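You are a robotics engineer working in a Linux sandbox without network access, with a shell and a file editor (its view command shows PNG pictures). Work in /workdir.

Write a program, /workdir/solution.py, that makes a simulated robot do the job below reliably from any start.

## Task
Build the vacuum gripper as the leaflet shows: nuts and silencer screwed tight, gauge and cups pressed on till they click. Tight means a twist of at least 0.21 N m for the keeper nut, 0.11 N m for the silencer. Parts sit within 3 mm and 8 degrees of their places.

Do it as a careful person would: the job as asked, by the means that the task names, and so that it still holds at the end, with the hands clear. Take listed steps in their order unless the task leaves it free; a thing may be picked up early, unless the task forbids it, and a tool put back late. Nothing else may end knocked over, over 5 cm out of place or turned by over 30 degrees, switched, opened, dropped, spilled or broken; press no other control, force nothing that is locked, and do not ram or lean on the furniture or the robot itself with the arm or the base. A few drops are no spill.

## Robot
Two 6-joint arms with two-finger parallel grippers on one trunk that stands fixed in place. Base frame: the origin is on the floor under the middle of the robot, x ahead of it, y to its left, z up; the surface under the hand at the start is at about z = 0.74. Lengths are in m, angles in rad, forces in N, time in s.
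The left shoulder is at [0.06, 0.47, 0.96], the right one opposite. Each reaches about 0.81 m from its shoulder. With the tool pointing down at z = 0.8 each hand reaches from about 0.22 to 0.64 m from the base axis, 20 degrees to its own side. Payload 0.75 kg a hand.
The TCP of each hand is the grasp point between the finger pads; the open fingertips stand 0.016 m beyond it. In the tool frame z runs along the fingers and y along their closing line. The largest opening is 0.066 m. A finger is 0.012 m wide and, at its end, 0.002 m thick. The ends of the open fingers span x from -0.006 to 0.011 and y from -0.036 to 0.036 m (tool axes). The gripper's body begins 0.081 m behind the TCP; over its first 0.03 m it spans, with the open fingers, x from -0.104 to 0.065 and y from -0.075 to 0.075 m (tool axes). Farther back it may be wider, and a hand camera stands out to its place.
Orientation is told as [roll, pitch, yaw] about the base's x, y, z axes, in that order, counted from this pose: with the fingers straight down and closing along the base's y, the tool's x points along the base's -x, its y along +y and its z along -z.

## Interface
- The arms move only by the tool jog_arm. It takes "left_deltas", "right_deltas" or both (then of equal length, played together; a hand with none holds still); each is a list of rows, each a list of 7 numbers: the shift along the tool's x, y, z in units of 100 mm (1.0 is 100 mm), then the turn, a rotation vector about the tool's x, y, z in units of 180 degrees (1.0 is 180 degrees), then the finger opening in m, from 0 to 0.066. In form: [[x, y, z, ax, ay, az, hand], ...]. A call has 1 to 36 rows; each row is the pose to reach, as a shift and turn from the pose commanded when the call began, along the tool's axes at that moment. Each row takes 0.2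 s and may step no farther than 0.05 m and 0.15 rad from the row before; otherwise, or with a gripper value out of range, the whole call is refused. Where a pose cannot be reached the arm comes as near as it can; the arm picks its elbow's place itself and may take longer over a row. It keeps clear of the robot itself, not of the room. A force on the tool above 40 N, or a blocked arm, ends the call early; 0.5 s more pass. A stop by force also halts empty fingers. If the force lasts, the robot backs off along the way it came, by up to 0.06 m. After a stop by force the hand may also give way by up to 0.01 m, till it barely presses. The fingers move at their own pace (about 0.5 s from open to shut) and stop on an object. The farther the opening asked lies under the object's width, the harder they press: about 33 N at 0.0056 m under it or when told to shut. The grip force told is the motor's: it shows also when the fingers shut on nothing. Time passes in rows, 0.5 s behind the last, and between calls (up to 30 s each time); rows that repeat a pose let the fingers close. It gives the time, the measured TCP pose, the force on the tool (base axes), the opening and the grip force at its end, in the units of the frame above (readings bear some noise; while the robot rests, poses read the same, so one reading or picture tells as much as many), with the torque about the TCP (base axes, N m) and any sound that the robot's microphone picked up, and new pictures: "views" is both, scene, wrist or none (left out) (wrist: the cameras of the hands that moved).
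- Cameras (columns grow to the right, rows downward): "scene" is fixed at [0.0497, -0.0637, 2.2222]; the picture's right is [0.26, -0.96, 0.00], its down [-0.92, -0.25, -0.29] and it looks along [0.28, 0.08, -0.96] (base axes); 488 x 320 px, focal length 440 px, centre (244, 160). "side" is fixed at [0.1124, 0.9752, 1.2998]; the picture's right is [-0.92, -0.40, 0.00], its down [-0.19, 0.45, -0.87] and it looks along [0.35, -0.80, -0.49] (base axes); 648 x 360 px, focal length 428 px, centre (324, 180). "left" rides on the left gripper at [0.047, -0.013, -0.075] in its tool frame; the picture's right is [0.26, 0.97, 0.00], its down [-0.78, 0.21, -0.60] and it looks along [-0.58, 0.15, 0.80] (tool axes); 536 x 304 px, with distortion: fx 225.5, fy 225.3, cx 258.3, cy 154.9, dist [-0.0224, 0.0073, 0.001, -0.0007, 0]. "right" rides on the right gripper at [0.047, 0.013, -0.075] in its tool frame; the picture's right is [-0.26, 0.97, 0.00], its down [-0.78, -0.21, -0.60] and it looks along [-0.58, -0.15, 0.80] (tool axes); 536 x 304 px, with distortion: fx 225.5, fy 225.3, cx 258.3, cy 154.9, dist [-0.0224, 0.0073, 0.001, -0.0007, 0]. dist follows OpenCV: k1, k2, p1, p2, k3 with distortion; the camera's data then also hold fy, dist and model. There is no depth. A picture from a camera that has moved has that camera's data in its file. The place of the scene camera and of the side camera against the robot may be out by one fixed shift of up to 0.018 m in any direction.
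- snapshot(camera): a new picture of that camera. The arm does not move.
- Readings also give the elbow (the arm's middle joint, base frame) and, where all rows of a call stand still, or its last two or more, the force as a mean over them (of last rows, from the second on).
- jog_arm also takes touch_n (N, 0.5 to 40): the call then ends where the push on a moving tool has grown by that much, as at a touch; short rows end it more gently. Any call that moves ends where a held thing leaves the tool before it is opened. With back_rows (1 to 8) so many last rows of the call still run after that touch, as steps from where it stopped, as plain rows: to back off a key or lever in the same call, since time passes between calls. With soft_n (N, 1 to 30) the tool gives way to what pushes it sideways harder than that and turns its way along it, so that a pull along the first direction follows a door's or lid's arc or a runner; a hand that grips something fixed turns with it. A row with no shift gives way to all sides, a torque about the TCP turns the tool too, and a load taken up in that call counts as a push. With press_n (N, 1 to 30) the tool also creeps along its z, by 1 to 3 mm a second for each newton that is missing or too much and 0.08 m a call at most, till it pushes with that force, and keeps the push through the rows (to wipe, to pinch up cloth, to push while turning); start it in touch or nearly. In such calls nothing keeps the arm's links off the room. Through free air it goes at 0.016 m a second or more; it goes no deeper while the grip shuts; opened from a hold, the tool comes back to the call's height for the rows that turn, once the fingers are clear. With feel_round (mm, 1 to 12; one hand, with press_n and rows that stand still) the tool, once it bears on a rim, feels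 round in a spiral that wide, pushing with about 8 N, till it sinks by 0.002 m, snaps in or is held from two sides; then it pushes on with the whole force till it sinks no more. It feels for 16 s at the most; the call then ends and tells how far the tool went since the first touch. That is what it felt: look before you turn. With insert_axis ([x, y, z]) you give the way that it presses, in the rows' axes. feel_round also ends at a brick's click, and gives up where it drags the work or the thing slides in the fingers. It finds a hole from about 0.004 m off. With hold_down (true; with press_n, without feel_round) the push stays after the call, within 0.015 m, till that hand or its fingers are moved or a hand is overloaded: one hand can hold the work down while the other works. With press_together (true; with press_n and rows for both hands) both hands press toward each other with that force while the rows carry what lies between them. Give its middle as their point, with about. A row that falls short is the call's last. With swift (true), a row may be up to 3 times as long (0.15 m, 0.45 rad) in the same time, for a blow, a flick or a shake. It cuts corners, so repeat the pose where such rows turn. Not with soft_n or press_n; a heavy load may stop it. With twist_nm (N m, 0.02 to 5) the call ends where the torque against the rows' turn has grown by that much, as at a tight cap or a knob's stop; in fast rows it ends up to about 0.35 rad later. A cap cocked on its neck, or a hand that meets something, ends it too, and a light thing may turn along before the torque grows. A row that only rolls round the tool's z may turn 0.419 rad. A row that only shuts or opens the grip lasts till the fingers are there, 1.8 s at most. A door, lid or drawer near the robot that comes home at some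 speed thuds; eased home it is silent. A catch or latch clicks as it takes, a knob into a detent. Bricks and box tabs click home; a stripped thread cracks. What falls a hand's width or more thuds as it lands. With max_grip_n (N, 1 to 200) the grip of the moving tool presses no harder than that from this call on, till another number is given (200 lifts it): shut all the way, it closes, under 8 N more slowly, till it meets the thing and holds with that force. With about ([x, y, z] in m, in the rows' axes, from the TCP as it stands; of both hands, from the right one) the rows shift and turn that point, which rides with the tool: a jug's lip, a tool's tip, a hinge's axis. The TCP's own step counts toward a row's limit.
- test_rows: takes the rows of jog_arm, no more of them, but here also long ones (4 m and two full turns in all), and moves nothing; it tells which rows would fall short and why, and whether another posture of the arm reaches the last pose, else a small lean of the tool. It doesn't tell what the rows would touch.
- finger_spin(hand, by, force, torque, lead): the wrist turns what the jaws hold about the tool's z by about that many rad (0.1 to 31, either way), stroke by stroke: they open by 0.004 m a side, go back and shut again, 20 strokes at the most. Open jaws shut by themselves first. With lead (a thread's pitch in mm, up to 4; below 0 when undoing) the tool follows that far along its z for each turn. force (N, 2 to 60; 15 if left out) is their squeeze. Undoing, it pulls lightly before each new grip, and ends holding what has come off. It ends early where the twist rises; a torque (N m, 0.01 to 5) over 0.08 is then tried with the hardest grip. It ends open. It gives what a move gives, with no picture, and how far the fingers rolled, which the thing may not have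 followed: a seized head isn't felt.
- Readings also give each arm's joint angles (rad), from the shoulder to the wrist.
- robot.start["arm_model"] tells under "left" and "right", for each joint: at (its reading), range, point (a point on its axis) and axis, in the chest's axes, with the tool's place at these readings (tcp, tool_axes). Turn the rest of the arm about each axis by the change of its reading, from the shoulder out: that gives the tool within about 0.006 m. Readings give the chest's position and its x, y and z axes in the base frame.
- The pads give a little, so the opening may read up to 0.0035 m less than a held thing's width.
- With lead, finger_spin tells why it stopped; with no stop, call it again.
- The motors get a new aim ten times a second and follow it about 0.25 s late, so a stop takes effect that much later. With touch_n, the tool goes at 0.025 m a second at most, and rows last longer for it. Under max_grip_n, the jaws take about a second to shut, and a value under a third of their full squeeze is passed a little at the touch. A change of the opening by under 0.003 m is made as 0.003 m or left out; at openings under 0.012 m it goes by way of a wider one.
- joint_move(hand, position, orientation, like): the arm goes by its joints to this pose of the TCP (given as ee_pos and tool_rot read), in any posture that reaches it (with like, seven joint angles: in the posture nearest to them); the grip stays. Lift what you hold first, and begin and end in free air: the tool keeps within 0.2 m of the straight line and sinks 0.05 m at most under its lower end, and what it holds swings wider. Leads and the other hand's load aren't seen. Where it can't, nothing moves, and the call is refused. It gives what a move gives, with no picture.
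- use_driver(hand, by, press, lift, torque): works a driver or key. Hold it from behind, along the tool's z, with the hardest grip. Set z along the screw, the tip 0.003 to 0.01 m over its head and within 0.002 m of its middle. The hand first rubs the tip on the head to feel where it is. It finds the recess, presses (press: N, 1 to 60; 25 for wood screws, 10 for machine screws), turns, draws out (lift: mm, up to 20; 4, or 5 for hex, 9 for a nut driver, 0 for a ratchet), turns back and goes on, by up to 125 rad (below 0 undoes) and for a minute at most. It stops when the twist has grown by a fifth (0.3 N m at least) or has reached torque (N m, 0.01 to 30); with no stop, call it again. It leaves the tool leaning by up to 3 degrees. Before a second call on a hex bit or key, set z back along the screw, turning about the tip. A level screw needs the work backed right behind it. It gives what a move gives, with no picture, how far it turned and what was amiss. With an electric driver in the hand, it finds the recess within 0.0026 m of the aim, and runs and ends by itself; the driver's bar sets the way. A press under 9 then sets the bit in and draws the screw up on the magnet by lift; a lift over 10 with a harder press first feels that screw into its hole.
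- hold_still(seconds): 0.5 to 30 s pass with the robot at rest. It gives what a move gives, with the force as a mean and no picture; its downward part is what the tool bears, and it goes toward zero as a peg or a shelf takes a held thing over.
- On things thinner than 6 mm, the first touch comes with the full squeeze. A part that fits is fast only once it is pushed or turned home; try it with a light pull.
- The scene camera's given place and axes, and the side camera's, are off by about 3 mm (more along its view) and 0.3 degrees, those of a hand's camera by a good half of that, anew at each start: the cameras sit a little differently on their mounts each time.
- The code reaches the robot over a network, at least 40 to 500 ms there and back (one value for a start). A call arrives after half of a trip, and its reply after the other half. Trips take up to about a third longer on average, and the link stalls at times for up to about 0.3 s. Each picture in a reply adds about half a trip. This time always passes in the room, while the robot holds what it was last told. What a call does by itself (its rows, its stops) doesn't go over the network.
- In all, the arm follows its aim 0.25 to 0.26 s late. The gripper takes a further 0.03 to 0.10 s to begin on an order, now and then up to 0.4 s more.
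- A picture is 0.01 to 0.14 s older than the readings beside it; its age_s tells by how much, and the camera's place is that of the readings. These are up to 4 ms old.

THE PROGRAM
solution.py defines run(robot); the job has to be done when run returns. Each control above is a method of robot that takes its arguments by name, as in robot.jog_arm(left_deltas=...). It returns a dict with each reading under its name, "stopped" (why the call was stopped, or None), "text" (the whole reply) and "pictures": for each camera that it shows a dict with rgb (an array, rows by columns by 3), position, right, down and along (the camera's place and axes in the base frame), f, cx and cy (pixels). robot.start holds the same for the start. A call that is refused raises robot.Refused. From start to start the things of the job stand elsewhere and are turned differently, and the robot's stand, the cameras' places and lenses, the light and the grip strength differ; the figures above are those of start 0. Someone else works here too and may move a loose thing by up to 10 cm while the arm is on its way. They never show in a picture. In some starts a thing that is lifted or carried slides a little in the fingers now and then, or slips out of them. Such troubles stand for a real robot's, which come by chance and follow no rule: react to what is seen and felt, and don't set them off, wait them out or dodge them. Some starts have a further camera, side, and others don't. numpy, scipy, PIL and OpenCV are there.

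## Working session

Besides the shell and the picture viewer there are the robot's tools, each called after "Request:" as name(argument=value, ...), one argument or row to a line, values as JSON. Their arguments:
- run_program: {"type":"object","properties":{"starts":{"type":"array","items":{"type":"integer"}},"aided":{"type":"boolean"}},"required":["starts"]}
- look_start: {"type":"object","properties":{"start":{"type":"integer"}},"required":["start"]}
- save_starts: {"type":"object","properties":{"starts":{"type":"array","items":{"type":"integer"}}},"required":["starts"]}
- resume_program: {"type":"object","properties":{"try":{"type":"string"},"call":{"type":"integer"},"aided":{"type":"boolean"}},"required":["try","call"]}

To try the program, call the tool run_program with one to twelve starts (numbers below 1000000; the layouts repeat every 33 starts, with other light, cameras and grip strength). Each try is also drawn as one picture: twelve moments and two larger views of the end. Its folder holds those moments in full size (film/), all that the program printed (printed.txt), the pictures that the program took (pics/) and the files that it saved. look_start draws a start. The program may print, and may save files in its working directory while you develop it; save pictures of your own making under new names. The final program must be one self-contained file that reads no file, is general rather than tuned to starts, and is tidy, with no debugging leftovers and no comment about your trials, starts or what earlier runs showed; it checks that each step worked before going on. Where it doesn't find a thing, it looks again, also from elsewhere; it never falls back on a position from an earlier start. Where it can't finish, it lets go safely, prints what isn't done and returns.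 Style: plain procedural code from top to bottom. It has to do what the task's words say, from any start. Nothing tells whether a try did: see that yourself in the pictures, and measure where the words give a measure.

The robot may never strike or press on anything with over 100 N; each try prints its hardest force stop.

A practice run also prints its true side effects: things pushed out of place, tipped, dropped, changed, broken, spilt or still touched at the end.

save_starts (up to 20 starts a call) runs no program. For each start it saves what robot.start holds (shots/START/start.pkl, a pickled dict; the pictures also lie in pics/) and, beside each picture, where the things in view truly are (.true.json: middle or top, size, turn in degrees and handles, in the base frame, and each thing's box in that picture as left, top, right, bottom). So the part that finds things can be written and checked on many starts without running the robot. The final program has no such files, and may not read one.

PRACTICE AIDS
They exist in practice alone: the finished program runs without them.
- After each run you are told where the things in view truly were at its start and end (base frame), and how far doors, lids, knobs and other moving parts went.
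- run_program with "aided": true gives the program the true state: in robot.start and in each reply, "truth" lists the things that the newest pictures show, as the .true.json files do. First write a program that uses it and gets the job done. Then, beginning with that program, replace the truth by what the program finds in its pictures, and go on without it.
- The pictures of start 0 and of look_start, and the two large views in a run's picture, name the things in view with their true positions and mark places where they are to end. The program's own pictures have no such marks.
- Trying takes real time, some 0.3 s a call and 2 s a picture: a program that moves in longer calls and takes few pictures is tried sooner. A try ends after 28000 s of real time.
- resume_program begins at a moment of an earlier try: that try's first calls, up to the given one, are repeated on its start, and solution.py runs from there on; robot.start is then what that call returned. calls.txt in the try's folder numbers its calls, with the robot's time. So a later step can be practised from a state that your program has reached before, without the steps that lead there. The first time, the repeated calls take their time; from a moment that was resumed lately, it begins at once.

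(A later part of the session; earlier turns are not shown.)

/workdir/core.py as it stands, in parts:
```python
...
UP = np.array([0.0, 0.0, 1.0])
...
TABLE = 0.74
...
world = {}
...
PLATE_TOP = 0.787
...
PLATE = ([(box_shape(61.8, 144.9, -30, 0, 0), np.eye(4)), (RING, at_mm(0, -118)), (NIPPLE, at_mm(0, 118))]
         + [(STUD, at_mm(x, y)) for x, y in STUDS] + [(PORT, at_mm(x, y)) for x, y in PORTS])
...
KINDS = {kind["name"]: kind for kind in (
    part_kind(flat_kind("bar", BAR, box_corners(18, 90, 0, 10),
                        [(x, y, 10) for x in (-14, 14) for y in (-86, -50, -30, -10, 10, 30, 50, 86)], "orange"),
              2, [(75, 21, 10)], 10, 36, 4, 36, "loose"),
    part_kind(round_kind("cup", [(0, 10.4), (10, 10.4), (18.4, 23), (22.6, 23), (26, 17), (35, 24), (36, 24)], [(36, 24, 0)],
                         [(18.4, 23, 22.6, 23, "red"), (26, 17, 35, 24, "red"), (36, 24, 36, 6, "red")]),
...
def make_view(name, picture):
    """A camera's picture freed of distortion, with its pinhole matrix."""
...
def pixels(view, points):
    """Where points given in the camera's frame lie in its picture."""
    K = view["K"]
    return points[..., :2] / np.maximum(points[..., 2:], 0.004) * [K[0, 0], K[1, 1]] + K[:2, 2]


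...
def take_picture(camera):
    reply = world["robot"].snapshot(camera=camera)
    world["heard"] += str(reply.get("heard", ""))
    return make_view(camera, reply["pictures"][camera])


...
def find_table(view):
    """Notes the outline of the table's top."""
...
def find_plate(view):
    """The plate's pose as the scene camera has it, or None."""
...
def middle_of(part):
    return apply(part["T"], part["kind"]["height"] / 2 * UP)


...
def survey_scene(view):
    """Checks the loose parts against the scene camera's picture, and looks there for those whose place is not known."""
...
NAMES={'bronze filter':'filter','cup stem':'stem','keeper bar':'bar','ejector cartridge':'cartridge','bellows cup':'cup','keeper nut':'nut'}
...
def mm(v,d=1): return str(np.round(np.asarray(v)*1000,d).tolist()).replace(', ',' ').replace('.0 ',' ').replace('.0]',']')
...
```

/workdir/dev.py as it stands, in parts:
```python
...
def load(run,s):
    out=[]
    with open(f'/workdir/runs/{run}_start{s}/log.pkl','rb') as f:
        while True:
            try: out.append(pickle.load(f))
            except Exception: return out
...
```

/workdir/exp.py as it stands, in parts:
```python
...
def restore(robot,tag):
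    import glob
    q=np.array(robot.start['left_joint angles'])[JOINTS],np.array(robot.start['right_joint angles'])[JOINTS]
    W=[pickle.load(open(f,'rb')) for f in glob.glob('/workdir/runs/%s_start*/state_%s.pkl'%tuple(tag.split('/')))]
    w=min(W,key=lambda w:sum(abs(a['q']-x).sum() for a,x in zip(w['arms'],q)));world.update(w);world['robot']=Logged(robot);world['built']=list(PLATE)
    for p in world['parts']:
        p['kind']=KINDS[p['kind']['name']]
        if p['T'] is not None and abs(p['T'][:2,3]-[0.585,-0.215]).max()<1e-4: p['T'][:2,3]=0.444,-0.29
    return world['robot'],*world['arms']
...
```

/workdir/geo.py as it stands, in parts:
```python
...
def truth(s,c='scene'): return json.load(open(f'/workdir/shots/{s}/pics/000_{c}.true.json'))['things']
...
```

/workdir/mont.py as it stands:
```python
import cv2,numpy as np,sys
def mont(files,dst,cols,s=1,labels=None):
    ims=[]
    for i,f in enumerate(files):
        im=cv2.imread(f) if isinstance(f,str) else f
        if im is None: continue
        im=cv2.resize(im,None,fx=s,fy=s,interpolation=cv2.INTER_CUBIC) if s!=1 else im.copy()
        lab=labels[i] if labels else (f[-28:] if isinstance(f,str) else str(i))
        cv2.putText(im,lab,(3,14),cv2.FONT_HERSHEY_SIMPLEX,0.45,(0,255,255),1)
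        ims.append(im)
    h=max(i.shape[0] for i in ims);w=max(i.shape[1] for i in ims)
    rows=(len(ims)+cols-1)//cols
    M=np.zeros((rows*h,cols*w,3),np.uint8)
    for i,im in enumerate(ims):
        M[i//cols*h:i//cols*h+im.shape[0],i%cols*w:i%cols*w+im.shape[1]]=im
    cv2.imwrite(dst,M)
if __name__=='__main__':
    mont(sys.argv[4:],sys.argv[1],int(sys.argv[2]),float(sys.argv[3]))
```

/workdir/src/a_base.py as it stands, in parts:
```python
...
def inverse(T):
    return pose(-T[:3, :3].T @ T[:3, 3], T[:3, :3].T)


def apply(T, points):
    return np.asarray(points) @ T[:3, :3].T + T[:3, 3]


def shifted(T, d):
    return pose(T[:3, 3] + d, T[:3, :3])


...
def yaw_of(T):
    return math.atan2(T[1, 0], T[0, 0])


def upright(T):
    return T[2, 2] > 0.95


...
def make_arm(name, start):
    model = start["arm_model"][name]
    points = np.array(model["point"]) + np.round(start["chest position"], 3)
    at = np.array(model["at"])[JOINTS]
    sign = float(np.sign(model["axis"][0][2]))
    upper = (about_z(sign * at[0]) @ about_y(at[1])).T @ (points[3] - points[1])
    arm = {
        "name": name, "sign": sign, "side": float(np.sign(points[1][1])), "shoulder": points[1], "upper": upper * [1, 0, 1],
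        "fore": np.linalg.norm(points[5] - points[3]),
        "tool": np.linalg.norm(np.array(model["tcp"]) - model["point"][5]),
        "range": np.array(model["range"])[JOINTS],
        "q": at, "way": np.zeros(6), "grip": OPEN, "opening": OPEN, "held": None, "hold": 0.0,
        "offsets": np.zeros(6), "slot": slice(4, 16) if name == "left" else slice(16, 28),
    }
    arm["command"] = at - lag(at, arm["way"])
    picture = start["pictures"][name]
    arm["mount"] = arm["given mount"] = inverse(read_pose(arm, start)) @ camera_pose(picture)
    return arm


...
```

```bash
    loose = [part for part in loose_parts(kind) if part["T"] is not None]
    in_the_way = [part for part in loose if floor_under(middle_of(part)) > TABLE]
    standing = [part for part in in_the_way[:1] or loose if upright(part["T"])]
    carry = plan_part(standing, seat) if standing else None
    for part in in_the_way[:1] or loose:
        if carry is None and not part["seen"] and not upright(part["T"]):
            inspect(part)
            return next_carry(kind, seat)
        if carry is None and not upright(part["T"]):
            carry = plan_righting(part)
    return carry


def work_on(kind, local, record):
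    """Does the next thing needed for a seat on the plate; gives the part once it is home there."""
    seat = world["plate"] @ local
    part = next((part for part in loose_parts(kind) if on_seat(part, seat)), None)
    if part and not part["seen"]:
        inspect(part)
    elif part and kind["joint"] != "thread" and is_home(part, seat, 0.0029 if record["pushes"] else 0.002):
        return part
    elif part and record["pushes"] < 2:
        record["pushes"] += 1
        if kind["joint"] != "thread":
            press_again(part, seat)
        elif screw_tight(part, seat):
            return part
    else:
        carry, record["pushes"] = next_carry(kind, seat), 0
        if carry is None:
            record["misses"] += 1
            for part in loose_parts(kind):
                if part["T"] is not None and not part["seen"]:
                    inspect(part)
            raise Trouble("no %s is found that can be taken" % kind["name"])
        say("PLAN", kind["name"], mm(local[:2, 3], 0), carry["arm"]["name"], carry["final"], round(carry["cost"], 2), "lean", round(math.degrees(math.acos(-carry["grip"][2, 2]))), "from", mm(carry["from"][:3, 3], 0), "to", mm(carry["to"][:3, 3], 0))  # dev
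        take(carry)
        if carry["final"]:
            seat_held(carry["arm"], seat)
        else:
            set_down(carry["arm"], carry["to"])
    return None


def fill_seat(kind, local, look_round):
    """Fits a part of this kind at its place on the plate, with fresh starts after troubles; gives whether it is home."""
    record = {"pushes": 0, "misses": 0}
    world["empty"] = []
    for _ in range(24):
        try:
            if look_round:
                recover()
                survey(kind)
            part, look_round = work_on(kind, local, record), any(part["T"] is None for part in loose_parts(kind))
            if part:
                part.update(T=world["plate"] @ local, built=True)
                world["built"] += [(shape, local @ place) for shape, place in kind["model"]]
                say("BUILT", kind["name"], mm(local[:2, 3], 0))  # dev
                return True
        except (Trouble, world["robot"].Refused) as trouble:
            print("Trying again: %s." % trouble)
            say("TROUBLE", trouble)  # dev
            look_round = True
        if record["misses"] > 2:
            break
    return False


def clear_hands():
    for _ in range(3):
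        try:
            recover()
            return make_way()
        except (Trouble, world["robot"].Refused) as trouble:
            print("While clearing the hands: %s." % trouble)


def run(robot):
    left = [(KINDS[name], x, y, k == 0) for name, places in STEPS for k, (x, y) in enumerate(places)]
    try:
        get_ready(robot)
    except (Trouble, robot.Refused) as trouble:
        print("Cannot begin: %s." % trouble)
    else:
        while left and fill_seat(left[0][0], at_mm(*left[0][1:3], left[0][0]["seat"]), left[0][3]):
            left.pop(0)
    if "furniture" in world:
        clear_hands()
    print("Not fitted: %s." % ", ".join(step[0]["name"] for step in left) if left else "The vacuum gripper is built.")
E
python - <<'E'
f='/workdir/src/g_survey.py'
s=open(f).read();i=s.index('def cover_known(')
s=s[:i]+'''def loose_parts(kind):
    held = [arm["held"] for arm in world["arms"]]
    return [part for part in world["parts"] if part["kind"] is kind and not part["built"] and all(part is not other for other in held)]


def middle_of(part):
    return apply(part["T"], part["kind"]["height"] / 2 * UP)


def give_up_place(part):
    """Takes note that a part is not where it was thought to be."""
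    say("GONE", part["kind"]["name"], mm(middle_of(part), 0))  # dev
    world["empty"].append((part["kind"], middle_of(part)))
    part.update(hint=middle_of(part), T=None, seen=False)


def cover_furniture(view):
    for points, materials in world["covers"]:
        cover(view, points, materials)
    cover(view, apply(world["plate"] @ at_mm(0, 118), box_corners(12, 12, 0, 13)), ["bronze"])


def survey_scene(view):
    """Checks the loose parts against the scene camera's picture, and looks there for those whose place is not known."""
    cover(view, apply(shifted(world["plate"], (TABLE - PLATE_TOP) * UP), MANIFOLD["corners"]), ["grey", "white", "black"])
    find_furniture(view)
    cover_furniture(view)
    for part in world["parts"]:
        if part["T"] is not None and not part["built"] and colour_fit(view, part["kind"], part["T"], 0.005)[0] < 0.2:
            say("scene misses", part["kind"]["name"], mm(middle_of(part), 0))  # dev
            part.update(hint=middle_of(part), T=None, seen=False)
    for part in world["parts"]:
        if part["T"] is not None:
            cover(view, apply(part["T"], part["kind"]["corners"]))
    for kind in KINDS.values():
        lost = [part for part in loose_parts(kind) if part["T"] is None]
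        for _, T in seek(view, kind, [0.45, 0.0], 0.75, len(lost) + 4) if lost else ():
            score, T = colour_fit(view, kind, T)
            if lost and score > 0.25 and all(other is not kind or np.linalg.norm(T[:2, 3] - point[:2]) > 0.025 for other, point in world["empty"]):
                if not kind["round"]:
                    spread = spread_in(view["T"][:3, :3].T, [0.004, 0.004, 0], [0, 0, 0.08])
                    found = fit(view, kind["model"], inverse(view["T"]) @ T, spread)
                    T = view["T"] @ found["T"] if found else T
                say("scene", kind["name"], "%.2f" % score, mm(T[:3, 3], 0), "%.1f" % T[2, 2])  # dev
                lost[-1]["score"] = score  # dev
                lost.pop().update(T=T, seen=False)
                cover(view, apply(T, kind["corners"]))


def loose_bodies(view, skip=None):
    """The loose parts near the camera, which may hide things from it."""
    near = [part for part in world["parts"] if part["T"] is not None and not part["built"] and part is not skip
            and np.linalg.norm((part["T"] - view["T"])[:3, 3]) < 0.25]
    return [(shape, inverse(view["T"]) @ part["T"] @ local) for part in near for shape, local in part["kind"]["model"]]


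def sight_part(view, part, guesses, doubt):
    """Fits a loose part to a hand's picture near each guess of its pose; gives the best fit, with its pose under 'place', or None."""
    kind, back, fits = part["kind"], inverse(view["T"]), []
    for T in guesses:
        on_plate = floor_under(T[:3, 3]) > TABLE
        yaw = 0 if kind["round"] and abs(T[2, 2]) > 0.95 else (40 if kind["round"] else 10) * doubt
        spread = spread_in(back[:3, :3], [doubt, doubt, 0.004 if on_plate else 0.0015], [0.015 if on_plate else 0.004] * 2 + [yaw])
        fixed = [(shape, back @ world["plate"] @ local) for shape, local in world["built"]]
        found = fit(view, kind["model"], back @ T, spread, fixed + loose_bodies(view, part), 4)
        if found:
            place = view["T"] @ found["T"]
            fits.append(dict(found, place=place, colour=colour_fit(view, kind, place)[0]))
    found = max(fits, key=lambda f: f["match"] + 0.5 * f["colour"] - 0.005 * f["surprise"], default=None)
    say("  part", kind["name"], fs(found), found and "c%.2f" % found["colour"], found and "up%.2f" % found["place"][2, 2])  # dev
    show(view, [(kind["model"], found["T"])] if found else [], "part")  # dev
    return found if found and found["match"] > 0.4 and found["count"] > 12 and found["match"] + 0.5 * found["colour"] > 0.55 else None


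def recognise(view, part, centre, radius):
    """Looks for a part around centre in a hand's picture, however it lies, and notes its pose; gives whether it was found."""
    kind = part["kind"]
    others = [other for other in world["parts"] if other is not part and other["T"] is not None]
    clash = lambda T, other: np.linalg.norm((apply(T, kind["height"] / 2 * UP) - middle_of(other))[:2]) < 0.3 * (kind["width"] + other["kind"]["width"]) + 0.003
    cover_furniture(view)
    guesses = [T for score, T in seek(view, kind, centre, radius, 5) if score > 0.12][:20]
    for x, y in dict(STEPS)[kind["name"]]:
        seat = world["plate"] @ at_mm(x, y, kind["seat"])
        if np.linalg.norm(seat[:2, 3] - centre[:2]) < radius:
            guesses = [shifted(seat, height * UP) for height in np.arange(0, kind["entry"] + 0.002, 0.009)] + guesses
    guesses = [T for T in guesses if not any(clash(T, other) for other in others if other["kind"] is kind or other["seen"] > other["built"])]
    found = sight_part(view, part, guesses[:12], 0.003)
    if found:
        part.update(T=found["place"], seen=True)
        for other in others:
            if not other["built"] and not other["seen"] and clash(part["T"], other):
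                other["T"] = None
    return bool(found)


def look_at(point, distance, twist):
    """A picture of point from a hand's camera, from the side that twist asks for; None where no arm gets there."""
    skin, rows, options = hand_skin(OPEN), blocks(), []
    for arm in world["arms"]:
        for heading in np.linspace(-1.2, 1.2, 7):
            for lean in (-0.3, -0.1, 0.1, 0.3, 0.5):
                R = hand_axes(bearing(arm, point) + heading, lean)
                T = pose(point - R @ apply(arm["mount"], distance * UP), R)
                if strain(solve(arm, T)) < math.inf and clearance(T, skin, rows) > 0.015:
                    options.append((strain(solve(arm, T)) + abs(heading - twist) + 2 * (lean + 0.2) ** 2 + 0.5 * parked(arm), arm, T))
    if not options:
        return None
    _, arm, T = min(options, key=lambda option: option[0])
    make_way(arm)
    arm["grip"] = OPEN
    travel(arm, solve(arm, T))
    view = look(arm)
    if floor_under(point) > TABLE:
        sight_plate(view, loose_bodies(view))
    return view


def inspect(part):
    """Looks closely at where a part is thought to be, from several sides if need be."""
    point = middle_of(part)
    for distance, twist in ((0.17, 0.0), (0.2, 1.2), (0.2, -1.2)):
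        view = look_at(point, distance, twist)
        if view and recognise(view, part, point, 0.04):
            return
    give_up_place(part)


def sweep(kind):
    """Looks for the lost parts of a kind with the hands' cameras: where they last were, and then all over the table."""
    places = [np.array([x, y, TABLE]) for y in np.arange(-0.45, 0.6, 0.18) for x in (0.3, 0.47, 0.64)]
    lost = [part for part in loose_parts(kind) if part["T"] is None]
    stops = [(np.array([*part["hint"][:2], floor_under(part["hint"])]), twist) for part in lost if "hint" in part for twist in (0.0, 1.0, -1.0)]
    near = stops[0][0] if stops else world["plate"][:3, 3]
    stops += [(place, 0.0) for place in sorted(places, key=lambda place: np.linalg.norm(place - near)) if inset(place) > 0]
    for point, twist in stops:
        view = look_at(point, 0.24, twist) if lost else None
        while view and lost and recognise(view, lost[-1], point, 0.14):
            lost.pop()


def survey(kind):
    """Looks over the table with the arms out of the way, and makes sure of the parts of this kind."""
    make_way()
    view = take_picture("scene")
    view["T"] = shifted(view["T"], world["shift"])
    plate = find_plate(view)
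    if plate is not None and (np.linalg.norm((plate - world["plate"])[:2, 3]) > 0.006 or apart(plate, world["plate"])[1] > 0.04):
        move_plate(pose([*plate[:2, 3], world["plate"][2, 3]], plate[:3, :3]))
    survey_scene(view)
    sweep(kind)
'''
open(f,'w').write(s)
f='/workdir/src/f_plan.py'
s=open(f).read()
s=s.replace('''    T, kind = part["T"], part["kind"]
    if upright(T):
        return [block(T, 0, half, radius + part["doubt"],''','''    T, kind, doubt = part["T"], part["kind"], 0.0 if part["built"] else 0.001 if part["seen"] else 0.003
    if upright(T):
        return [block(T, 0, half, radius + doubt,''').replace('+ part["doubt"], middle[2]','+ doubt, middle[2]')
open(f,'w').write(s)
E
python build.py; python -c "import core"; cat > solution.py <<'E'
import sys;sys.path.insert(0,'/workdir')
from dev import *
def run(robot):
    R=Logged(robot);world.update(robot=R,arms=[make_arm(h,robot.start) for h in('left','right')],heard='')
    for arm in world["arms"]: move(arm, [raised(arm, hand_pose(arm), 0.97), PARK])
    take_picture('scene')
E
```

```text
<stdin>:21: DeprecationWarning: 'count' is passed as positional argument
```

Request:
run_program(
  starts=[99,100,101,102,103,104,105,106,107,108,109],
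  aided=true,
)

```text
start 99: the program ran to its end; ended at 12 s after 3 calls; force stops 0; side effects: none; picture: runs/020_start99/film.png
truly, at the start (base frame, m): bronze filter middle [0.628, 0.325, 0.755], turned 137.0 degrees; cup stem middle [0.276, 0.515, 0.765], turned -95.0 degrees; bronze filter middle [0.464, 0.302, 0.755], turned -126.0 degrees; cup stem middle [0.57, 0.592, 0.765], turned 141.0 degrees; bronze filter middle [0.332, 0.14, 0.755], turned -10.0 degrees; cup stem middle [0.392, 0.415, 0.765], turned -36.0 degrees; bronze filter middle [0.456, 0.509, 0.755], turned -3.0 degrees; cup stem middle [0.319, 0.08, 0.765], turned 104.0 degrees; keeper bar middle [0.418, -0.158, 0.745], turned 83.0 degrees; keeper bar middle [0.315, -0.249, 0.745], turned 85.0 degrees; ejector cartridge middle [0.498, 0.405, 0.756], turned 8.0 degrees; bellows cup middle [0.6, 0.092, 0.758], turned -62.0 degrees; bellows cup middle [0.667, -0.318, 0.758], turned 82.0 degrees; bellows cup middle [0.379, -0.397, 0.758], turned 1.0 degrees; bellows cup middle [0.527, -0.261, 0.758], turned -42.0 degrees; keeper nut middle [0.508, -0.102, 0.75], turned 4.0 degrees
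truly, at the end (base frame, m): bronze filter middle [0.628, 0.325, 0.755], turned 137.0 degrees; cup stem middle [0.276, 0.515, 0.765], turned -95.0 degrees; bronze filter middle [0.464, 0.302, 0.755], turned -126.0 degrees; cup stem middle [0.57, 0.592, 0.765], turned 141.0 degrees; bronze filter middle [0.332, 0.14, 0.755], turned -10.0 degrees; cup stem middle [0.392, 0.415, 0.765], turned -36.0 degrees; bronze filter middle [0.456, 0.509, 0.755], turned -3.0 degrees; cup stem middle [0.319, 0.08, 0.765], turned 104.0 degrees; keeper bar middle [0.418, -0.158, 0.745], turned 83.0 degrees; keeper bar middle [0.315, -0.249, 0.745], turned 85.0 degrees; ejector cartridge middle [0.498, 0.405, 0.756], turned 8.0 degrees; bellows cup middle [0.6, 0.092, 0.758], turned -62.0 degrees; bellows cup middle [0.667, -0.318, 0.758], turned 82.0 degrees; bellows cup middle [0.379, -0.397, 0.758], turned 1.0 degrees; bellows cup middle [0.527, -0.261, 0.758], turned -42.0 degrees; keeper nut middle [0.508, -0.102, 0.75], turned 4.0 degrees

start 100: the program ran to its end; ended at 10 s after 3 calls; force stops 0; side effects: none; picture: runs/020_start100/film.png
truly, at the start (base frame, m): bronze filter middle [0.319, 0.22, 0.755], turned 148.0 degrees; cup stem middle [0.354, 0.341, 0.765], turned -22.0 degrees; bronze filter middle [0.678, 0.617, 0.755], turned 139.0 degrees; cup stem middle [0.441, 0.469, 0.765], turned -8.0 degrees; bronze filter middle [0.499, 0.524, 0.755], turned -117.0 degrees; cup stem middle [0.733, 0.423, 0.765], turned -91.0 degrees; bronze filter middle [0.27, 0.338, 0.755], turned -120.0 degrees; cup stem middle [0.621, 0.241, 0.765], turned 7.0 degrees; keeper bar middle [0.511, -0.138, 0.745], turned -121.0 degrees; keeper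 bar middle [0.352, -0.061, 0.745], turned 104.0 degrees; ejector cartridge middle [0.377, 0.527, 0.756], turned -149.0 degrees; bellows cup middle [0.722, -0.254, 0.758], turned 141.0 degrees; bellows cup middle [0.625, -0.294, 0.758], turned 120.0 degrees; bellows cup middle [0.631, -0.153, 0.758], turned -135.0 degrees; bellows cup middle [0.308, 0.122, 0.758], turned -23.0 degrees; keeper nut middle [0.606, -0.022, 0.75], turned -14.0 degrees
truly, at the end (base frame, m): bronze filter middle [0.319, 0.22, 0.755], turned 148.0 degrees; cup stem middle [0.354, 0.341, 0.765], turned -22.0 degrees; bronze filter middle [0.678, 0.617, 0.755], turned 139.0 degrees; cup stem middle [0.441, 0.469, 0.765], turned -8.0 degrees; bronze filter middle [0.499, 0.524, 0.755], turned -117.0 degrees; cup stem middle [0.733, 0.423, 0.765], turned -91.0 degrees; bronze filter middle [0.27, 0.338, 0.755], turned -120.0 degrees; cup stem middle [0.621, 0.241, 0.765], turned 7.0 degrees; keeper bar middle [0.511, -0.138, 0.745], turned -121.0 degrees; keeper bar middle [0.352, -0.061, 0.745], turned 104.0 degrees; ejector cartridge middle [0.377, 0.527, 0.756], turned -149.0 degrees; bellows cup middle [0.722, -0.254, 0.758], turned 141.0 degrees; bellows cup middle [0.625, -0.294, 0.758], turned 120.0 degrees; bellows cup middle [0.631, -0.153, 0.758], turned -135.0 degrees; bellows cup middle [0.308, 0.122, 0.758], turned -23.0 degrees; keeper nut middle [0.606, -0.022, 0.75], turned -14.0 degrees

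start 101: the program ran to its end; ended at 11 s after 3 calls; force stops 0; side effects: none; picture: runs/020_start101/film.png
truly, at the start (base frame, m): bronze filter middle [0.344, 0.341, 0.755], turned 86.0 degrees; cup stem middle [0.544, 0.448, 0.765], turned 99.0 degrees; bronze filter middle [0.275, 0.047, 0.755], turned -132.0 degrees; cup stem middle [0.653, 0.315, 0.765], turned -152.0 degrees; bronze filter middle [0.277, 0.276, 0.755], turned -132.0 degrees; cup stem middle [0.744, 0.342, 0.765], turned 153.0 degrees; bronze filter middle [0.53, 0.24, 0.755], turned -37.0 degrees; cup stem middle [0.328, 0.164, 0.765], turned 63.0 degrees; keeper bar middle [0.418, -0.321, 0.745], turned -81.0 degrees; keeper bar middle [0.303, -0.187, 0.745], turned -93.0 degrees; ejector cartridge middle [0.643, 0.235, 0.756], turned 21.0 degrees; bellows cup middle [0.375, -0.129, 0.758], turned 159.0 degrees; bellows cup middle [0.6, -0.142, 0.758], turned -116.0 degrees; bellows cup middle [0.563, -0.245, 0.758], turned -112.0 degrees; bellows cup middle [0.397, -0.487, 0.758], turned 148.0 degrees; keeper nut middle [0.6, -0.342, 0.75], turned -111.0 degrees
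truly, at the end (base frame, m): bronze filter middle [0.344, 0.341, 0.755], turned 86.0 degrees; cup stem middle [0.544, 0.448, 0.765], turned 99.0 degrees; bronze filter middle [0.275, 0.047, 0.755], turned -132.0 degrees; cup stem middle [0.653, 0.315, 0.765], turned -152.0 degrees; bronze filter middle [0.277, 0.276, 0.755], turned -132.0 degrees; cup stem middle [0.744, 0.342, 0.765], turned 153.0 degrees; bronze filter middle [0.53, 0.24, 0.755], turned -37.0 degrees; cup stem middle [0.328, 0.164, 0.765], turned 63.0 degrees; keeper bar middle [0.418, -0.321, 0.745], turned -81.0 degrees; keeper bar middle [0.303, -0.187, 0.745], turned -93.0 degrees; ejector cartridge middle [0.643, 0.235, 0.756], turned 21.0 degrees; bellows cup middle [0.375, -0.129, 0.758], turned 159.0 degrees; bellows cup middle [0.6, -0.142, 0.758], turned -116.0 degrees; bellows cup middle [0.563, -0.245, 0.758], turned -112.0 degrees; bellows cup middle [0.397, -0.487, 0.758], turned 148.0 degrees; keeper nut middle [0.6, -0.342, 0.75], turned -111.0 degrees

start 102: the program ran to its end; ended at 11 s after 3 calls; force stops 0; side effects: none; picture: runs/020_start102/film.png
truly, at the start (base frame, m): bronze filter middle [0.461, 0.355, 0.755], turned -146.0 degrees; cup stem middle [0.687, 0.413, 0.765], turned -70.0 degrees; bronze filter middle [0.678, 0.461, 0.755], turned -126.0 degrees; cup stem middle [0.28, 0.391, 0.765], turned -41.0 degrees; bronze filter middle [0.597, 0.077, 0.755], turned -81.0 degrees; cup stem middle [0.437, 0.443, 0.765], turned -169.0 degrees; bronze filter middle [0.457, 0.505, 0.755], turned 49.0 degrees; cup stem middle [0.336, 0.103, 0.765], turned -155.0 degrees; keeper bar middle [0.36, -0.496, 0.745], turned 179.0 degrees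; keeper bar middle [0.309, -0.186, 0.745], turned -106.0 degrees; ejector cartridge middle [0.423, 0.198, 0.756], turned -33.0 degrees; bellows cup middle [0.694, -0.202, 0.758], turned 9.0 degrees; bellows cup middle [0.464, -0.371, 0.758], turned 25.0 degrees; bellows cup middle [0.434, -0.234, 0.758], turned 104.0 degrees; bellows cup middle [0.581, -0.249, 0.758], turned 116.0 degrees; keeper nut middle [0.46, -0.301, 0.75], turned 14.0 degrees
truly, at the end (base frame, m): bronze filter middle [0.461, 0.355, 0.755], turned -146.0 degrees; cup stem middle [0.687, 0.413, 0.765], turned -70.0 degrees; bronze filter middle [0.678, 0.461, 0.755], turned -126.0 degrees; cup stem middle [0.28, 0.391, 0.765], turned -41.0 degrees; bronze filter middle [0.597, 0.077, 0.755], turned -81.0 degrees; cup stem middle [0.437, 0.443, 0.765], turned -169.0 degrees; bronze filter middle [0.457, 0.505, 0.755], turned 49.0 degrees; cup stem middle [0.336, 0.103, 0.765], turned -155.0 degrees; keeper bar middle [0.36, -0.496, 0.745], turned 179.0 degrees; keeper bar middle [0.309, -0.186, 0.745], turned -106.0 degrees; ejector cartridge middle [0.423, 0.198, 0.756], turned -33.0 degrees; bellows cup middle [0.694, -0.202, 0.758], turned 9.0 degrees; bellows cup middle [0.464, -0.371, 0.758], turned 25.0 degrees; bellows cup middle [0.434, -0.234, 0.758], turned 104.0 degrees; bellows cup middle [0.581, -0.249, 0.758], turned 116.0 degrees; keeper nut middle [0.46, -0.301, 0.75], turned 14.0 degrees

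start 103: the program ran to its end; ended at 7 s after 3 calls; force stops 0; side effects: none; picture: runs/020_start103/film.png
truly, at the start (base frame, m): bronze filter middle [0.374, 0.07, 0.755], turned 49.0 degrees; cup stem middle [0.45, 0.368, 0.765], turned -172.0 degrees; cup stem middle [0.51, 0.449, 0.765], turned -121.0 degrees; bronze filter middle [0.331, 0.186, 0.755], turned 26.0 degrees; cup stem middle [0.609, -0.005, 0.765], turned 114.0 degrees; bronze filter middle [0.282, 0.147, 0.755], turned 94.0 degrees; cup stem middle [0.293, 0.075, 0.765], turned -118.0 degrees; keeper bar middle [0.435, -0.431, 0.745], turned 116.0 degrees; keeper bar middle [0.339, -0.349, 0.745], turned 94.0 degrees; ejector cartridge middle [0.413, 0.233, 0.756], turned -60.0 degrees; bellows cup middle [0.494, -0.271, 0.758], turned 166.0 degrees; bellows cup middle [0.667, -0.378, 0.758], turned 129.0 degrees; bellows cup middle [0.603, -0.095, 0.758], turned 57.0 degrees; bellows cup middle [0.304, -0.101, 0.758], turned 1.0 degrees; keeper nut middle [0.587, -0.309, 0.75], turned 5.0 degrees; keeper nut middle [0.555, -0.432, 0.75], turned 141.0 degrees
truly, at the end (base frame, m): bronze filter middle [0.374, 0.07, 0.755], turned 49.0 degrees; cup stem middle [0.45, 0.368, 0.765], turned -172.0 degrees; cup stem middle [0.51, 0.449, 0.765], turned -121.0 degrees; bronze filter middle [0.331, 0.186, 0.755], turned 26.0 degrees; cup stem middle [0.609, -0.005, 0.765], turned 114.0 degrees; bronze filter middle [0.282, 0.147, 0.755], turned 94.0 degrees; cup stem middle [0.293, 0.075, 0.765], turned -118.0 degrees; keeper bar middle [0.435, -0.431, 0.745], turned 116.0 degrees; keeper bar middle [0.339, -0.349, 0.745], turned 94.0 degrees; ejector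 cartridge middle [0.413, 0.233, 0.756], turned -60.0 degrees; bellows cup middle [0.494, -0.271, 0.758], turned 166.0 degrees; bellows cup middle [0.667, -0.378, 0.758], turned 129.0 degrees; bellows cup middle [0.603, -0.095, 0.758], turned 57.0 degrees; bellows cup middle [0.304, -0.101, 0.758], turned 1.0 degrees; keeper nut middle [0.587, -0.309, 0.75], turned 5.0 degrees; keeper nut middle [0.555, -0.432, 0.75], turned 141.0 degrees

start 104: the program ran to its end; ended at 10 s after 3 calls; force stops 0; side effects: none; picture: runs/020_start104/film.png
truly, at the start (base frame, m): bronze filter middle [0.513, 0.328, 0.755], turned -50.0 degrees; cup stem middle [0.35, 0.121, 0.765], turned -102.0 degrees; bronze filter middle [0.405, 0.353, 0.755], turned -59.0 degrees; cup stem middle [0.601, 0.008, 0.765], turned -32.0 degrees; bronze filter middle [0.471, 0.279, 0.755], turned -87.0 degrees; cup stem middle [0.33, 0.346, 0.765], turned -76.0 degrees; bronze filter middle [0.619, 0.507, 0.755], turned 11.0 degrees; cup stem middle [0.653, 0.284, 0.765], turned 109.0 degrees; keeper bar middle [0.445, -0.402, 0.745], turned 83.0 degrees; keeper bar middle [0.324, -0.114, 0.745], turned 89.0 degrees; ejector cartridge middle [0.466, 0.365, 0.756], turned -111.0 degrees; bellows cup middle [0.472, -0.244, 0.758], turned -134.0 degrees; bellows cup middle [0.608, -0.146, 0.758], turned 144.0 degrees; bellows cup middle [0.655, -0.462, 0.758], turned 77.0 degrees; bellows cup middle [0.663, -0.256, 0.758], turned -36.0 degrees; keeper nut middle [0.29, -0.314, 0.75], turned -131.0 degrees
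truly, at the end (base frame, m): bronze filter middle [0.513, 0.328, 0.755], turned -50.0 degrees; cup stem middle [0.35, 0.121, 0.765], turned -102.0 degrees; bronze filter middle [0.405, 0.353, 0.755], turned -59.0 degrees; cup stem middle [0.601, 0.008, 0.765], turned -32.0 degrees; bronze filter middle [0.471, 0.279, 0.755], turned -87.0 degrees; cup stem middle [0.33, 0.346, 0.765], turned -76.0 degrees; bronze filter middle [0.619, 0.507, 0.755], turned 11.0 degrees; cup stem middle [0.653, 0.284, 0.765], turned 109.0 degrees; keeper bar middle [0.445, -0.402, 0.745], turned 83.0 degrees; keeper bar middle [0.324, -0.114, 0.745], turned 89.0 degrees; ejector cartridge middle [0.466, 0.365, 0.756], turned -111.0 degrees; bellows cup middle [0.472, -0.244, 0.758], turned -134.0 degrees; bellows cup middle [0.608, -0.146, 0.758], turned 144.0 degrees; bellows cup middle [0.655, -0.462, 0.758], turned 77.0 degrees; bellows cup middle [0.663, -0.256, 0.758], turned -36.0 degrees; keeper nut middle [0.29, -0.314, 0.75], turned -131.0 degrees

start 105: the program ran to its end; ended at 10 s after 3 calls; force stops 0; side effects: none; picture: runs/020_start105/film.png
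truly, at the start (base frame, m): bronze filter middle [0.68, 0.358, 0.755], turned -83.0 degrees; cup stem middle [0.504, 0.265, 0.765], turned -76.0 degrees; bronze filter middle [0.321, 0.297, 0.755], turned 30.0 degrees; cup stem middle [0.347, 0.382, 0.765], turned -67.0 degrees; bronze filter middle [0.342, 0.249, 0.755], turned 58.0 degrees; cup stem middle [0.311, 0.053, 0.765], turned 49.0 degrees; bronze filter middle [0.441, 0.234, 0.755], turned 40.0 degrees; cup stem middle [0.69, 0.265, 0.765], turned -74.0 degrees; keeper bar middle [0.329, -0.382, 0.745], turned -90.0 degrees; keeper bar middle [0.359, -0.13, 0.745], turned 94.0 degrees; ejector cartridge middle [0.376, 0.054, 0.756], turned -66.0 degrees; bellows cup middle [0.398, -0.346, 0.758], turned -109.0 degrees; bellows cup middle [0.437, -0.484, 0.758], turned 25.0 degrees; bellows cup middle [0.545, -0.213, 0.758], turned 166.0 degrees; bellows cup middle [0.623, -0.304, 0.758], turned -51.0 degrees; keeper nut middle [0.445, -0.23, 0.75], turned 140.0 degrees
truly, at the end (base frame, m): bronze filter middle [0.68, 0.358, 0.755], turned -83.0 degrees; cup stem middle [0.504, 0.265, 0.765], turned -76.0 degrees; bronze filter middle [0.321, 0.297, 0.755], turned 30.0 degrees; cup stem middle [0.347, 0.382, 0.765], turned -67.0 degrees; bronze filter middle [0.342, 0.249, 0.755], turned 58.0 degrees; cup stem middle [0.311, 0.053, 0.765], turned 49.0 degrees; bronze filter middle [0.441, 0.234, 0.755], turned 40.0 degrees; cup stem middle [0.69, 0.265, 0.765], turned -74.0 degrees; keeper bar middle [0.329, -0.382, 0.745], turned -90.0 degrees; keeper bar middle [0.359, -0.13, 0.745], turned 94.0 degrees; ejector cartridge middle [0.376, 0.054, 0.756], turned -66.0 degrees; bellows cup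 middle [0.398, -0.346, 0.758], turned -109.0 degrees; bellows cup middle [0.437, -0.484, 0.758], turned 25.0 degrees; bellows cup middle [0.545, -0.213, 0.758], turned 166.0 degrees; bellows cup middle [0.623, -0.304, 0.758], turned -51.0 degrees; keeper nut middle [0.445, -0.23, 0.75], turned 140.0 degrees

start 106: the program ran to its end; ended at 8 s after 3 calls; force stops 0; side effects: none; picture: runs/020_start106/film.png
truly, at the start (base frame, m): bronze filter middle [0.425, 0.214, 0.755], turned -103.0 degrees; cup stem middle [0.483, 0.535, 0.765], turned -99.0 degrees; bronze filter middle [0.676, 0.516, 0.755], turned -27.0 degrees; cup stem middle [0.545, 0.277, 0.765], turned 67.0 degrees; bronze filter middle [0.677, 0.341, 0.755], turned 14.0 degrees; cup stem middle [0.487, 0.422, 0.765], turned -155.0 degrees; bronze filter middle [0.648, 0.108, 0.755], turned -104.0 degrees; cup stem middle [0.335, 0.326, 0.765], turned 158.0 degrees; keeper bar middle [0.443, -0.35, 0.745], turned -88.0 degrees; keeper bar middle [0.34, -0.342, 0.745], turned 95.0 degrees; ejector cartridge middle [0.679, 0.168, 0.756], turned 63.0 degrees; bellows cup middle [0.558, -0.446, 0.758], turned -75.0 degrees; bellows cup middle [0.574, -0.303, 0.758], turned 165.0 degrees; bellows cup middle [0.388, -0.103, 0.758], turned -81.0 degrees; bellows cup middle [0.628, -0.19, 0.758], turned 70.0 degrees; keeper nut middle [0.503, -0.198, 0.75], turned 159.0 degrees
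truly, at the end (base frame, m): bronze filter middle [0.425, 0.214, 0.755], turned -103.0 degrees; cup stem middle [0.483, 0.535, 0.765], turned -99.0 degrees; bronze filter middle [0.676, 0.516, 0.755], turned -27.0 degrees; cup stem middle [0.545, 0.277, 0.765], turned 67.0 degrees; bronze filter middle [0.677, 0.341, 0.755], turned 14.0 degrees; cup stem middle [0.487, 0.422, 0.765], turned -155.0 degrees; bronze filter middle [0.648, 0.108, 0.755], turned -104.0 degrees; cup stem middle [0.335, 0.326, 0.765], turned 158.0 degrees; keeper bar middle [0.443, -0.35, 0.745], turned -88.0 degrees; keeper bar middle [0.34, -0.342, 0.745], turned 95.0 degrees; ejector cartridge middle [0.679, 0.168, 0.756], turned 63.0 degrees; bellows cup middle [0.558, -0.446, 0.758], turned -75.0 degrees; bellows cup middle [0.574, -0.303, 0.758], turned 165.0 degrees; bellows cup middle [0.388, -0.103, 0.758], turned -81.0 degrees; bellows cup middle [0.628, -0.19, 0.758], turned 70.0 degrees; keeper nut middle [0.503, -0.198, 0.75], turned 159.0 degrees

start 107: the program ran to its end; ended at 10 s after 3 calls; force stops 0; side effects: none; picture: runs/020_start107/film.png
truly, at the start (base frame, m): bronze filter middle [0.619, 0.229, 0.755], turned -63.0 degrees; cup stem middle [0.278, 0.322, 0.765], turned 167.0 degrees; bronze filter middle [0.477, 0.378, 0.755], turned 154.0 degrees; cup stem middle [0.361, 0.223, 0.765], turned 49.0 degrees; bronze filter middle [0.281, 0.236, 0.755], turned -125.0 degrees; cup stem middle [0.481, 0.332, 0.765], turned 111.0 degrees; bronze filter middle [0.482, 0.492, 0.755], turned 170.0 degrees; cup stem middle [0.645, 0.527, 0.765], turned -3.0 degrees; keeper bar middle [0.451, -0.182, 0.745], turned 86.0 degrees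; keeper bar middle [0.351, -0.228, 0.745], turned -82.0 degrees; ejector cartridge middle [0.623, 0.114, 0.756], turned 82.0 degrees; bellows cup middle [0.532, -0.241, 0.758], turned -150.0 degrees; bellows cup middle [0.599, -0.118, 0.758], turned 166.0 degrees; bellows cup middle [0.68, -0.209, 0.758], turned 168.0 degrees; bellows cup middle [0.322, -0.379, 0.758], turned 153.0 degrees; keeper nut middle [0.606, -0.338, 0.75], turned 36.0 degrees
truly, at the end (base frame, m): bronze filter middle [0.619, 0.229, 0.755], turned -63.0 degrees; cup stem middle [0.278, 0.322, 0.765], turned 167.0 degrees; bronze filter middle [0.477, 0.378, 0.755], turned 154.0 degrees; cup stem middle [0.361, 0.223, 0.765], turned 49.0 degrees; bronze filter middle [0.281, 0.236, 0.755], turned -125.0 degrees; cup stem middle [0.481, 0.332, 0.765], turned 111.0 degrees; bronze filter middle [0.482, 0.492, 0.755], turned 170.0 degrees; cup stem middle [0.645, 0.527, 0.765], turned -3.0 degrees; keeper bar middle [0.451, -0.182, 0.745], turned 86.0 degrees; keeper bar middle [0.351, -0.228, 0.745], turned -82.0 degrees; ejector cartridge middle [0.623, 0.114, 0.756], turned 82.0 degrees; bellows cup middle [0.532, -0.241, 0.758], turned -150.0 degrees; bellows cup middle [0.599, -0.118, 0.758], turned 166.0 degrees; bellows cup middle [0.68, -0.209, 0.758], turned 168.0 degrees; bellows cup middle [0.322, -0.379, 0.758], turned 153.0 degrees; keeper nut middle [0.606, -0.338, 0.75], turned 36.0 degrees

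start 108: the program ran to its end; ended at 10 s after 3 calls; force stops 0; side effects: none; picture: runs/020_start108/film.png
truly, at the start (base frame, m): bronze filter middle [0.454, 0.433, 0.755], turned -91.0 degrees; cup stem middle [0.315, 0.277, 0.765], turned 130.0 degrees; bronze filter middle [0.418, 0.591, 0.755], turned 25.0 degrees; cup stem middle [0.32, 0.48, 0.765], turned -94.0 degrees; bronze filter middle [0.64, 0.287, 0.755], turned 156.0 degrees; cup stem middle [0.381, 0.282, 0.765], turned -117.0 degrees; bronze filter middle [0.622, 0.497, 0.755], turned 96.0 degrees; cup stem middle [0.634, 0.652, 0.765], turned 35.0 degrees; keeper bar middle [0.329, -0.12, 0.745], turned -51.0 degrees; keeper bar middle [0.438, -0.263, 0.745], turned -160.0 degrees; ejector cartridge middle [0.304, 0.348, 0.756], turned -13.0 degrees; bellows cup middle [0.345, 0.137, 0.758], turned -65.0 degrees; bellows cup middle [0.61, -0.325, 0.758], turned -72.0 degrees; bellows cup middle [0.539, -0.025, 0.758], turned -93.0 degrees; bellows cup middle [0.528, -0.113, 0.758], turned 140.0 degrees; keeper nut middle [0.648, -0.119, 0.75], turned -137.0 degrees
truly, at the end (base frame, m): bronze filter middle [0.454, 0.433, 0.755], turned -91.0 degrees; cup stem middle [0.315, 0.277, 0.765], turned 130.0 degrees; bronze filter middle [0.418, 0.591, 0.755], turned 25.0 degrees; cup stem middle [0.32, 0.48, 0.765], turned -94.0 degrees; bronze filter middle [0.64, 0.287, 0.755], turned 156.0 degrees; cup stem middle [0.381, 0.282, 0.765], turned -117.0 degrees; bronze filter middle [0.622, 0.497, 0.755], turned 96.0 degrees; cup stem middle [0.634, 0.652, 0.765], turned 35.0 degrees; keeper bar middle [0.329, -0.12, 0.745], turned -51.0 degrees; keeper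 bar middle [0.438, -0.263, 0.745], turned -160.0 degrees; ejector cartridge middle [0.304, 0.348, 0.756], turned -13.0 degrees; bellows cup middle [0.345, 0.137, 0.758], turned -65.0 degrees; bellows cup middle [0.61, -0.325, 0.758], turned -72.0 degrees; bellows cup middle [0.539, -0.025, 0.758], turned -93.0 degrees; bellows cup middle [0.528, -0.113, 0.758], turned 140.0 degrees; keeper nut middle [0.648, -0.119, 0.75], turned -137.0 degrees

start 109: the program ran to its end; ended at 10 s after 3 calls; force stops 0; side effects: none; picture: runs/020_start109/film.png
truly, at the start (base frame, m): bronze filter middle [0.412, 0.467, 0.755], turned 168.0 degrees; cup stem middle [0.349, 0.563, 0.765], turned 28.0 degrees; bronze filter middle [0.685, 0.471, 0.755], turned -80.0 degrees; cup stem middle [0.443, 0.532, 0.765], turned -137.0 degrees; bronze filter middle [0.627, 0.32, 0.755], turned -21.0 degrees; cup stem middle [0.349, 0.273, 0.765], turned -155.0 degrees; bronze filter middle [0.721, 0.443, 0.755], turned -91.0 degrees; cup stem middle [0.405, 0.629, 0.765], turned -173.0 degrees; keeper bar middle [0.682, -0.25, 0.745], turned 87.0 degrees; keeper bar middle [0.468, -0.36, 0.745], turned -147.0 degrees; ejector cartridge middle [0.749, 0.56, 0.756], turned -75.0 degrees; bellows cup middle [0.615, 0.058, 0.758], turned 16.0 degrees; bellows cup middle [0.341, -0.139, 0.758], turned -177.0 degrees; bellows cup middle [0.375, 0.116, 0.758], turned -58.0 degrees; bellows cup middle [0.309, 0.037, 0.758], turned -80.0 degrees; keeper nut middle [0.391, -0.065, 0.75], turned -148.0 degrees
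truly, at the end (base frame, m): bronze filter middle [0.412, 0.467, 0.755], turned 168.0 degrees; cup stem middle [0.349, 0.563, 0.765], turned 28.0 degrees; bronze filter middle [0.685, 0.471, 0.755], turned -80.0 degrees; cup stem middle [0.443, 0.532, 0.765], turned -137.0 degrees; bronze filter middle [0.627, 0.32, 0.755], turned -21.0 degrees; cup stem middle [0.349, 0.273, 0.765], turned -155.0 degrees; bronze filter middle [0.721, 0.443, 0.755], turned -91.0 degrees; cup stem middle [0.405, 0.629, 0.765], turned -173.0 degrees; keeper bar middle [0.682, -0.25, 0.745], turned 87.0 degrees; keeper bar middle [0.468, -0.36, 0.745], turned -147.0 degrees; ejector cartridge middle [0.749, 0.56, 0.756], turned -75.0 degrees; bellows cup middle [0.615, 0.058, 0.758], turned 16.0 degrees; bellows cup middle [0.341, -0.139, 0.758], turned -177.0 degrees; bellows cup middle [0.375, 0.116, 0.758], turned -58.0 degrees; bellows cup middle [0.309, 0.037, 0.758], turned -80.0 degrees; keeper nut middle [0.391, -0.065, 0.75], turned -148.0 degrees
```

```bash
cd /workdir; cat > sv.py <<'E'
"""offline scene survey on logged parked pictures: python sv.py RUN [starts]"""
from dev import *
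import geo,sys,mont,time,glob,re
core.say=lambda *a:None
def survey_of(run,s):
    world.clear();L=load(run,s);st=L[0]['r'];e=[e for e in L if e['call']=='snapshot' and 'scene' in e['r']['pictures']][0]
    world.update(built=list(PLATE),arms=[make_arm(h,st) for h in('left','right')],empty=[])
    world['parts']=[dict(kind=k,T=None,seen=False,built=False) for k in KINDS.values() for _ in range(k['count'])]
    v=make_view('scene',e['r']['pictures']['scene']);find_table(v);P=find_plate(v)
    if P is None: return v,None,None
    v['T']=shifted(v['T'],UP*(PLATE_TOP-P[2,3]));P[2,3]=PLATE_TOP;world['plate']=P;survey_scene(v)
    return v,P,e['r'].get('truth') or geo.truth(s%33)
def picture(v):
    im=cv2.resize(v['rgb'].astype(np.uint8)[...,::-1],None,fx=2,fy=2,interpolation=cv2.INTER_CUBIC);px=lambda P:np.rint((pixels(v,apply(inverse(v['T']),P))+0.5)*2-0.5).astype(np.int32)
    cv2.polylines(im,[px(np.column_stack([world['table'],np.full(len(world['table']),TABLE)]))],True,(255,255,0))
    for pts,m in world['covers']: cv2.polylines(im,[cv2.convexHull(px(pts))],True,(255,0,255))
    for u in px(apply(world['plate'],[(0,-0.118,0)])): cv2.circle(im,tuple(u),9,(0,255,0))
    for p in world['parts']:
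        if p['T'] is not None:
            h=cv2.convexHull(px(apply(p['T'],p['kind']['corners'])));cv2.polylines(im,[h],True,(0,255,255));cv2.putText(im,p['kind']['name'][:3],tuple(h[:,0].max(0)),0,0.4,(255,255,255))
    return im
def starts(run): return sorted(int(re.search(r'start(\d+)',f)[1]) for f in glob.glob('/workdir/runs/%s_start*'%run))
if __name__=='__main__':
 for run in sys.argv[1].split(','):
  for s in list(map(int,sys.argv[2:])) or starts(run):
    t=time.time();v,P,tr=survey_of(run,s)
    if P is None: print(s,'NO PLATE');continue
    cv2.imwrite('v/s%d.jpg'%s,picture(v));E=[];out=[]
    for x in tr:
        if x['name'] not in NAMES: continue
        C=[p for p in world['parts'] if p['T'] is not None and p['kind']['name']==NAMES[x['name']]]
        d=[middle_of(p)[:2]-x['centre'][:2] for p in C];k=np.argmin([np.linalg.norm(a) for a in d]) if C else None
        if k is None or np.linalg.norm(d[k])>0.03: out.append('miss:%s%s'%(NAMES[x['name']],'' if 'box' in x else '(hid)'))
        else:
            E.append(d[k])
            if upright(C[k]['T'])!=(x['tilt']<10): out.append('tilt:'+NAMES[x['name']])
    E=np.array(E);E-=np.median(E,0)
    print(s,'%.1fs'%(time.time()-t),mm(P[:2,3],0),'yaw %.1f'%math.degrees(yaw_of(P)),'furn',len(world['furniture']),'err %.1f'%(1000*np.linalg.norm(E,axis=1).max()),'low',*['%s%.2f'%(p['kind']['name'][:3],p['score']) for p in world['parts'] if p['T'] is not None and p['score']<0.45],'lying',*[p['kind']['name'] for p in world['parts'] if p['T'] is not None and not upright(p['T'])],'lost',*[p['kind']['name'] for p in world['parts'] if p['T'] is None],*out)
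E
python sv.py 020; python mont.py v/a.png 2 0.8 v/s99.jpg v/s102.jpg v/s105.jpg v/s108.jpg
```

```text
99 2.4s [486 95] yaw 0.2 furn 16 err 3.3 low lying nut lost
100 1.8s [491 144] yaw -0.2 furn 16 err 3.4 low lying nut lost
101 1.7s [489 6] yaw -0.1 furn 16 err 4.3 low lying nut lost tilt:nut
102 1.7s [487 -0] yaw -0.1 furn 16 err 3.6 low lying nut nut lost tilt:nut
103 1.7s [486 7] yaw -0.2 furn 16 err 4.0 low lying nut nut lost tilt:nut tilt:nut
104 1.8s [488 -3] yaw -179.9 furn 16 err 4.4 low lying nut nut lost bar miss:filter(hid) miss:bar(hid) tilt:nut
105 1.7s [482 -8] yaw 0.1 furn 16 err 3.5 low lying nut lost miss:filter(hid) miss:filter(hid) miss:filter(hid) miss:stem(hid)
106 1.8s [539 56] yaw 0.1 furn 16 err 3.7 low lying nut lost
107 1.7s [477 92] yaw 0.1 furn 16 err 2.3 low lying lost
108 1.8s [496 203] yaw -0.2 furn 16 err 5.0 low lying nut nut lost miss:filter(hid) miss:filter(hid) tilt:nut
109 1.7s [471 163] yaw -0.0 furn 16 err 4.7 low lying nut nut lost miss:filter(hid) tilt:nut
```

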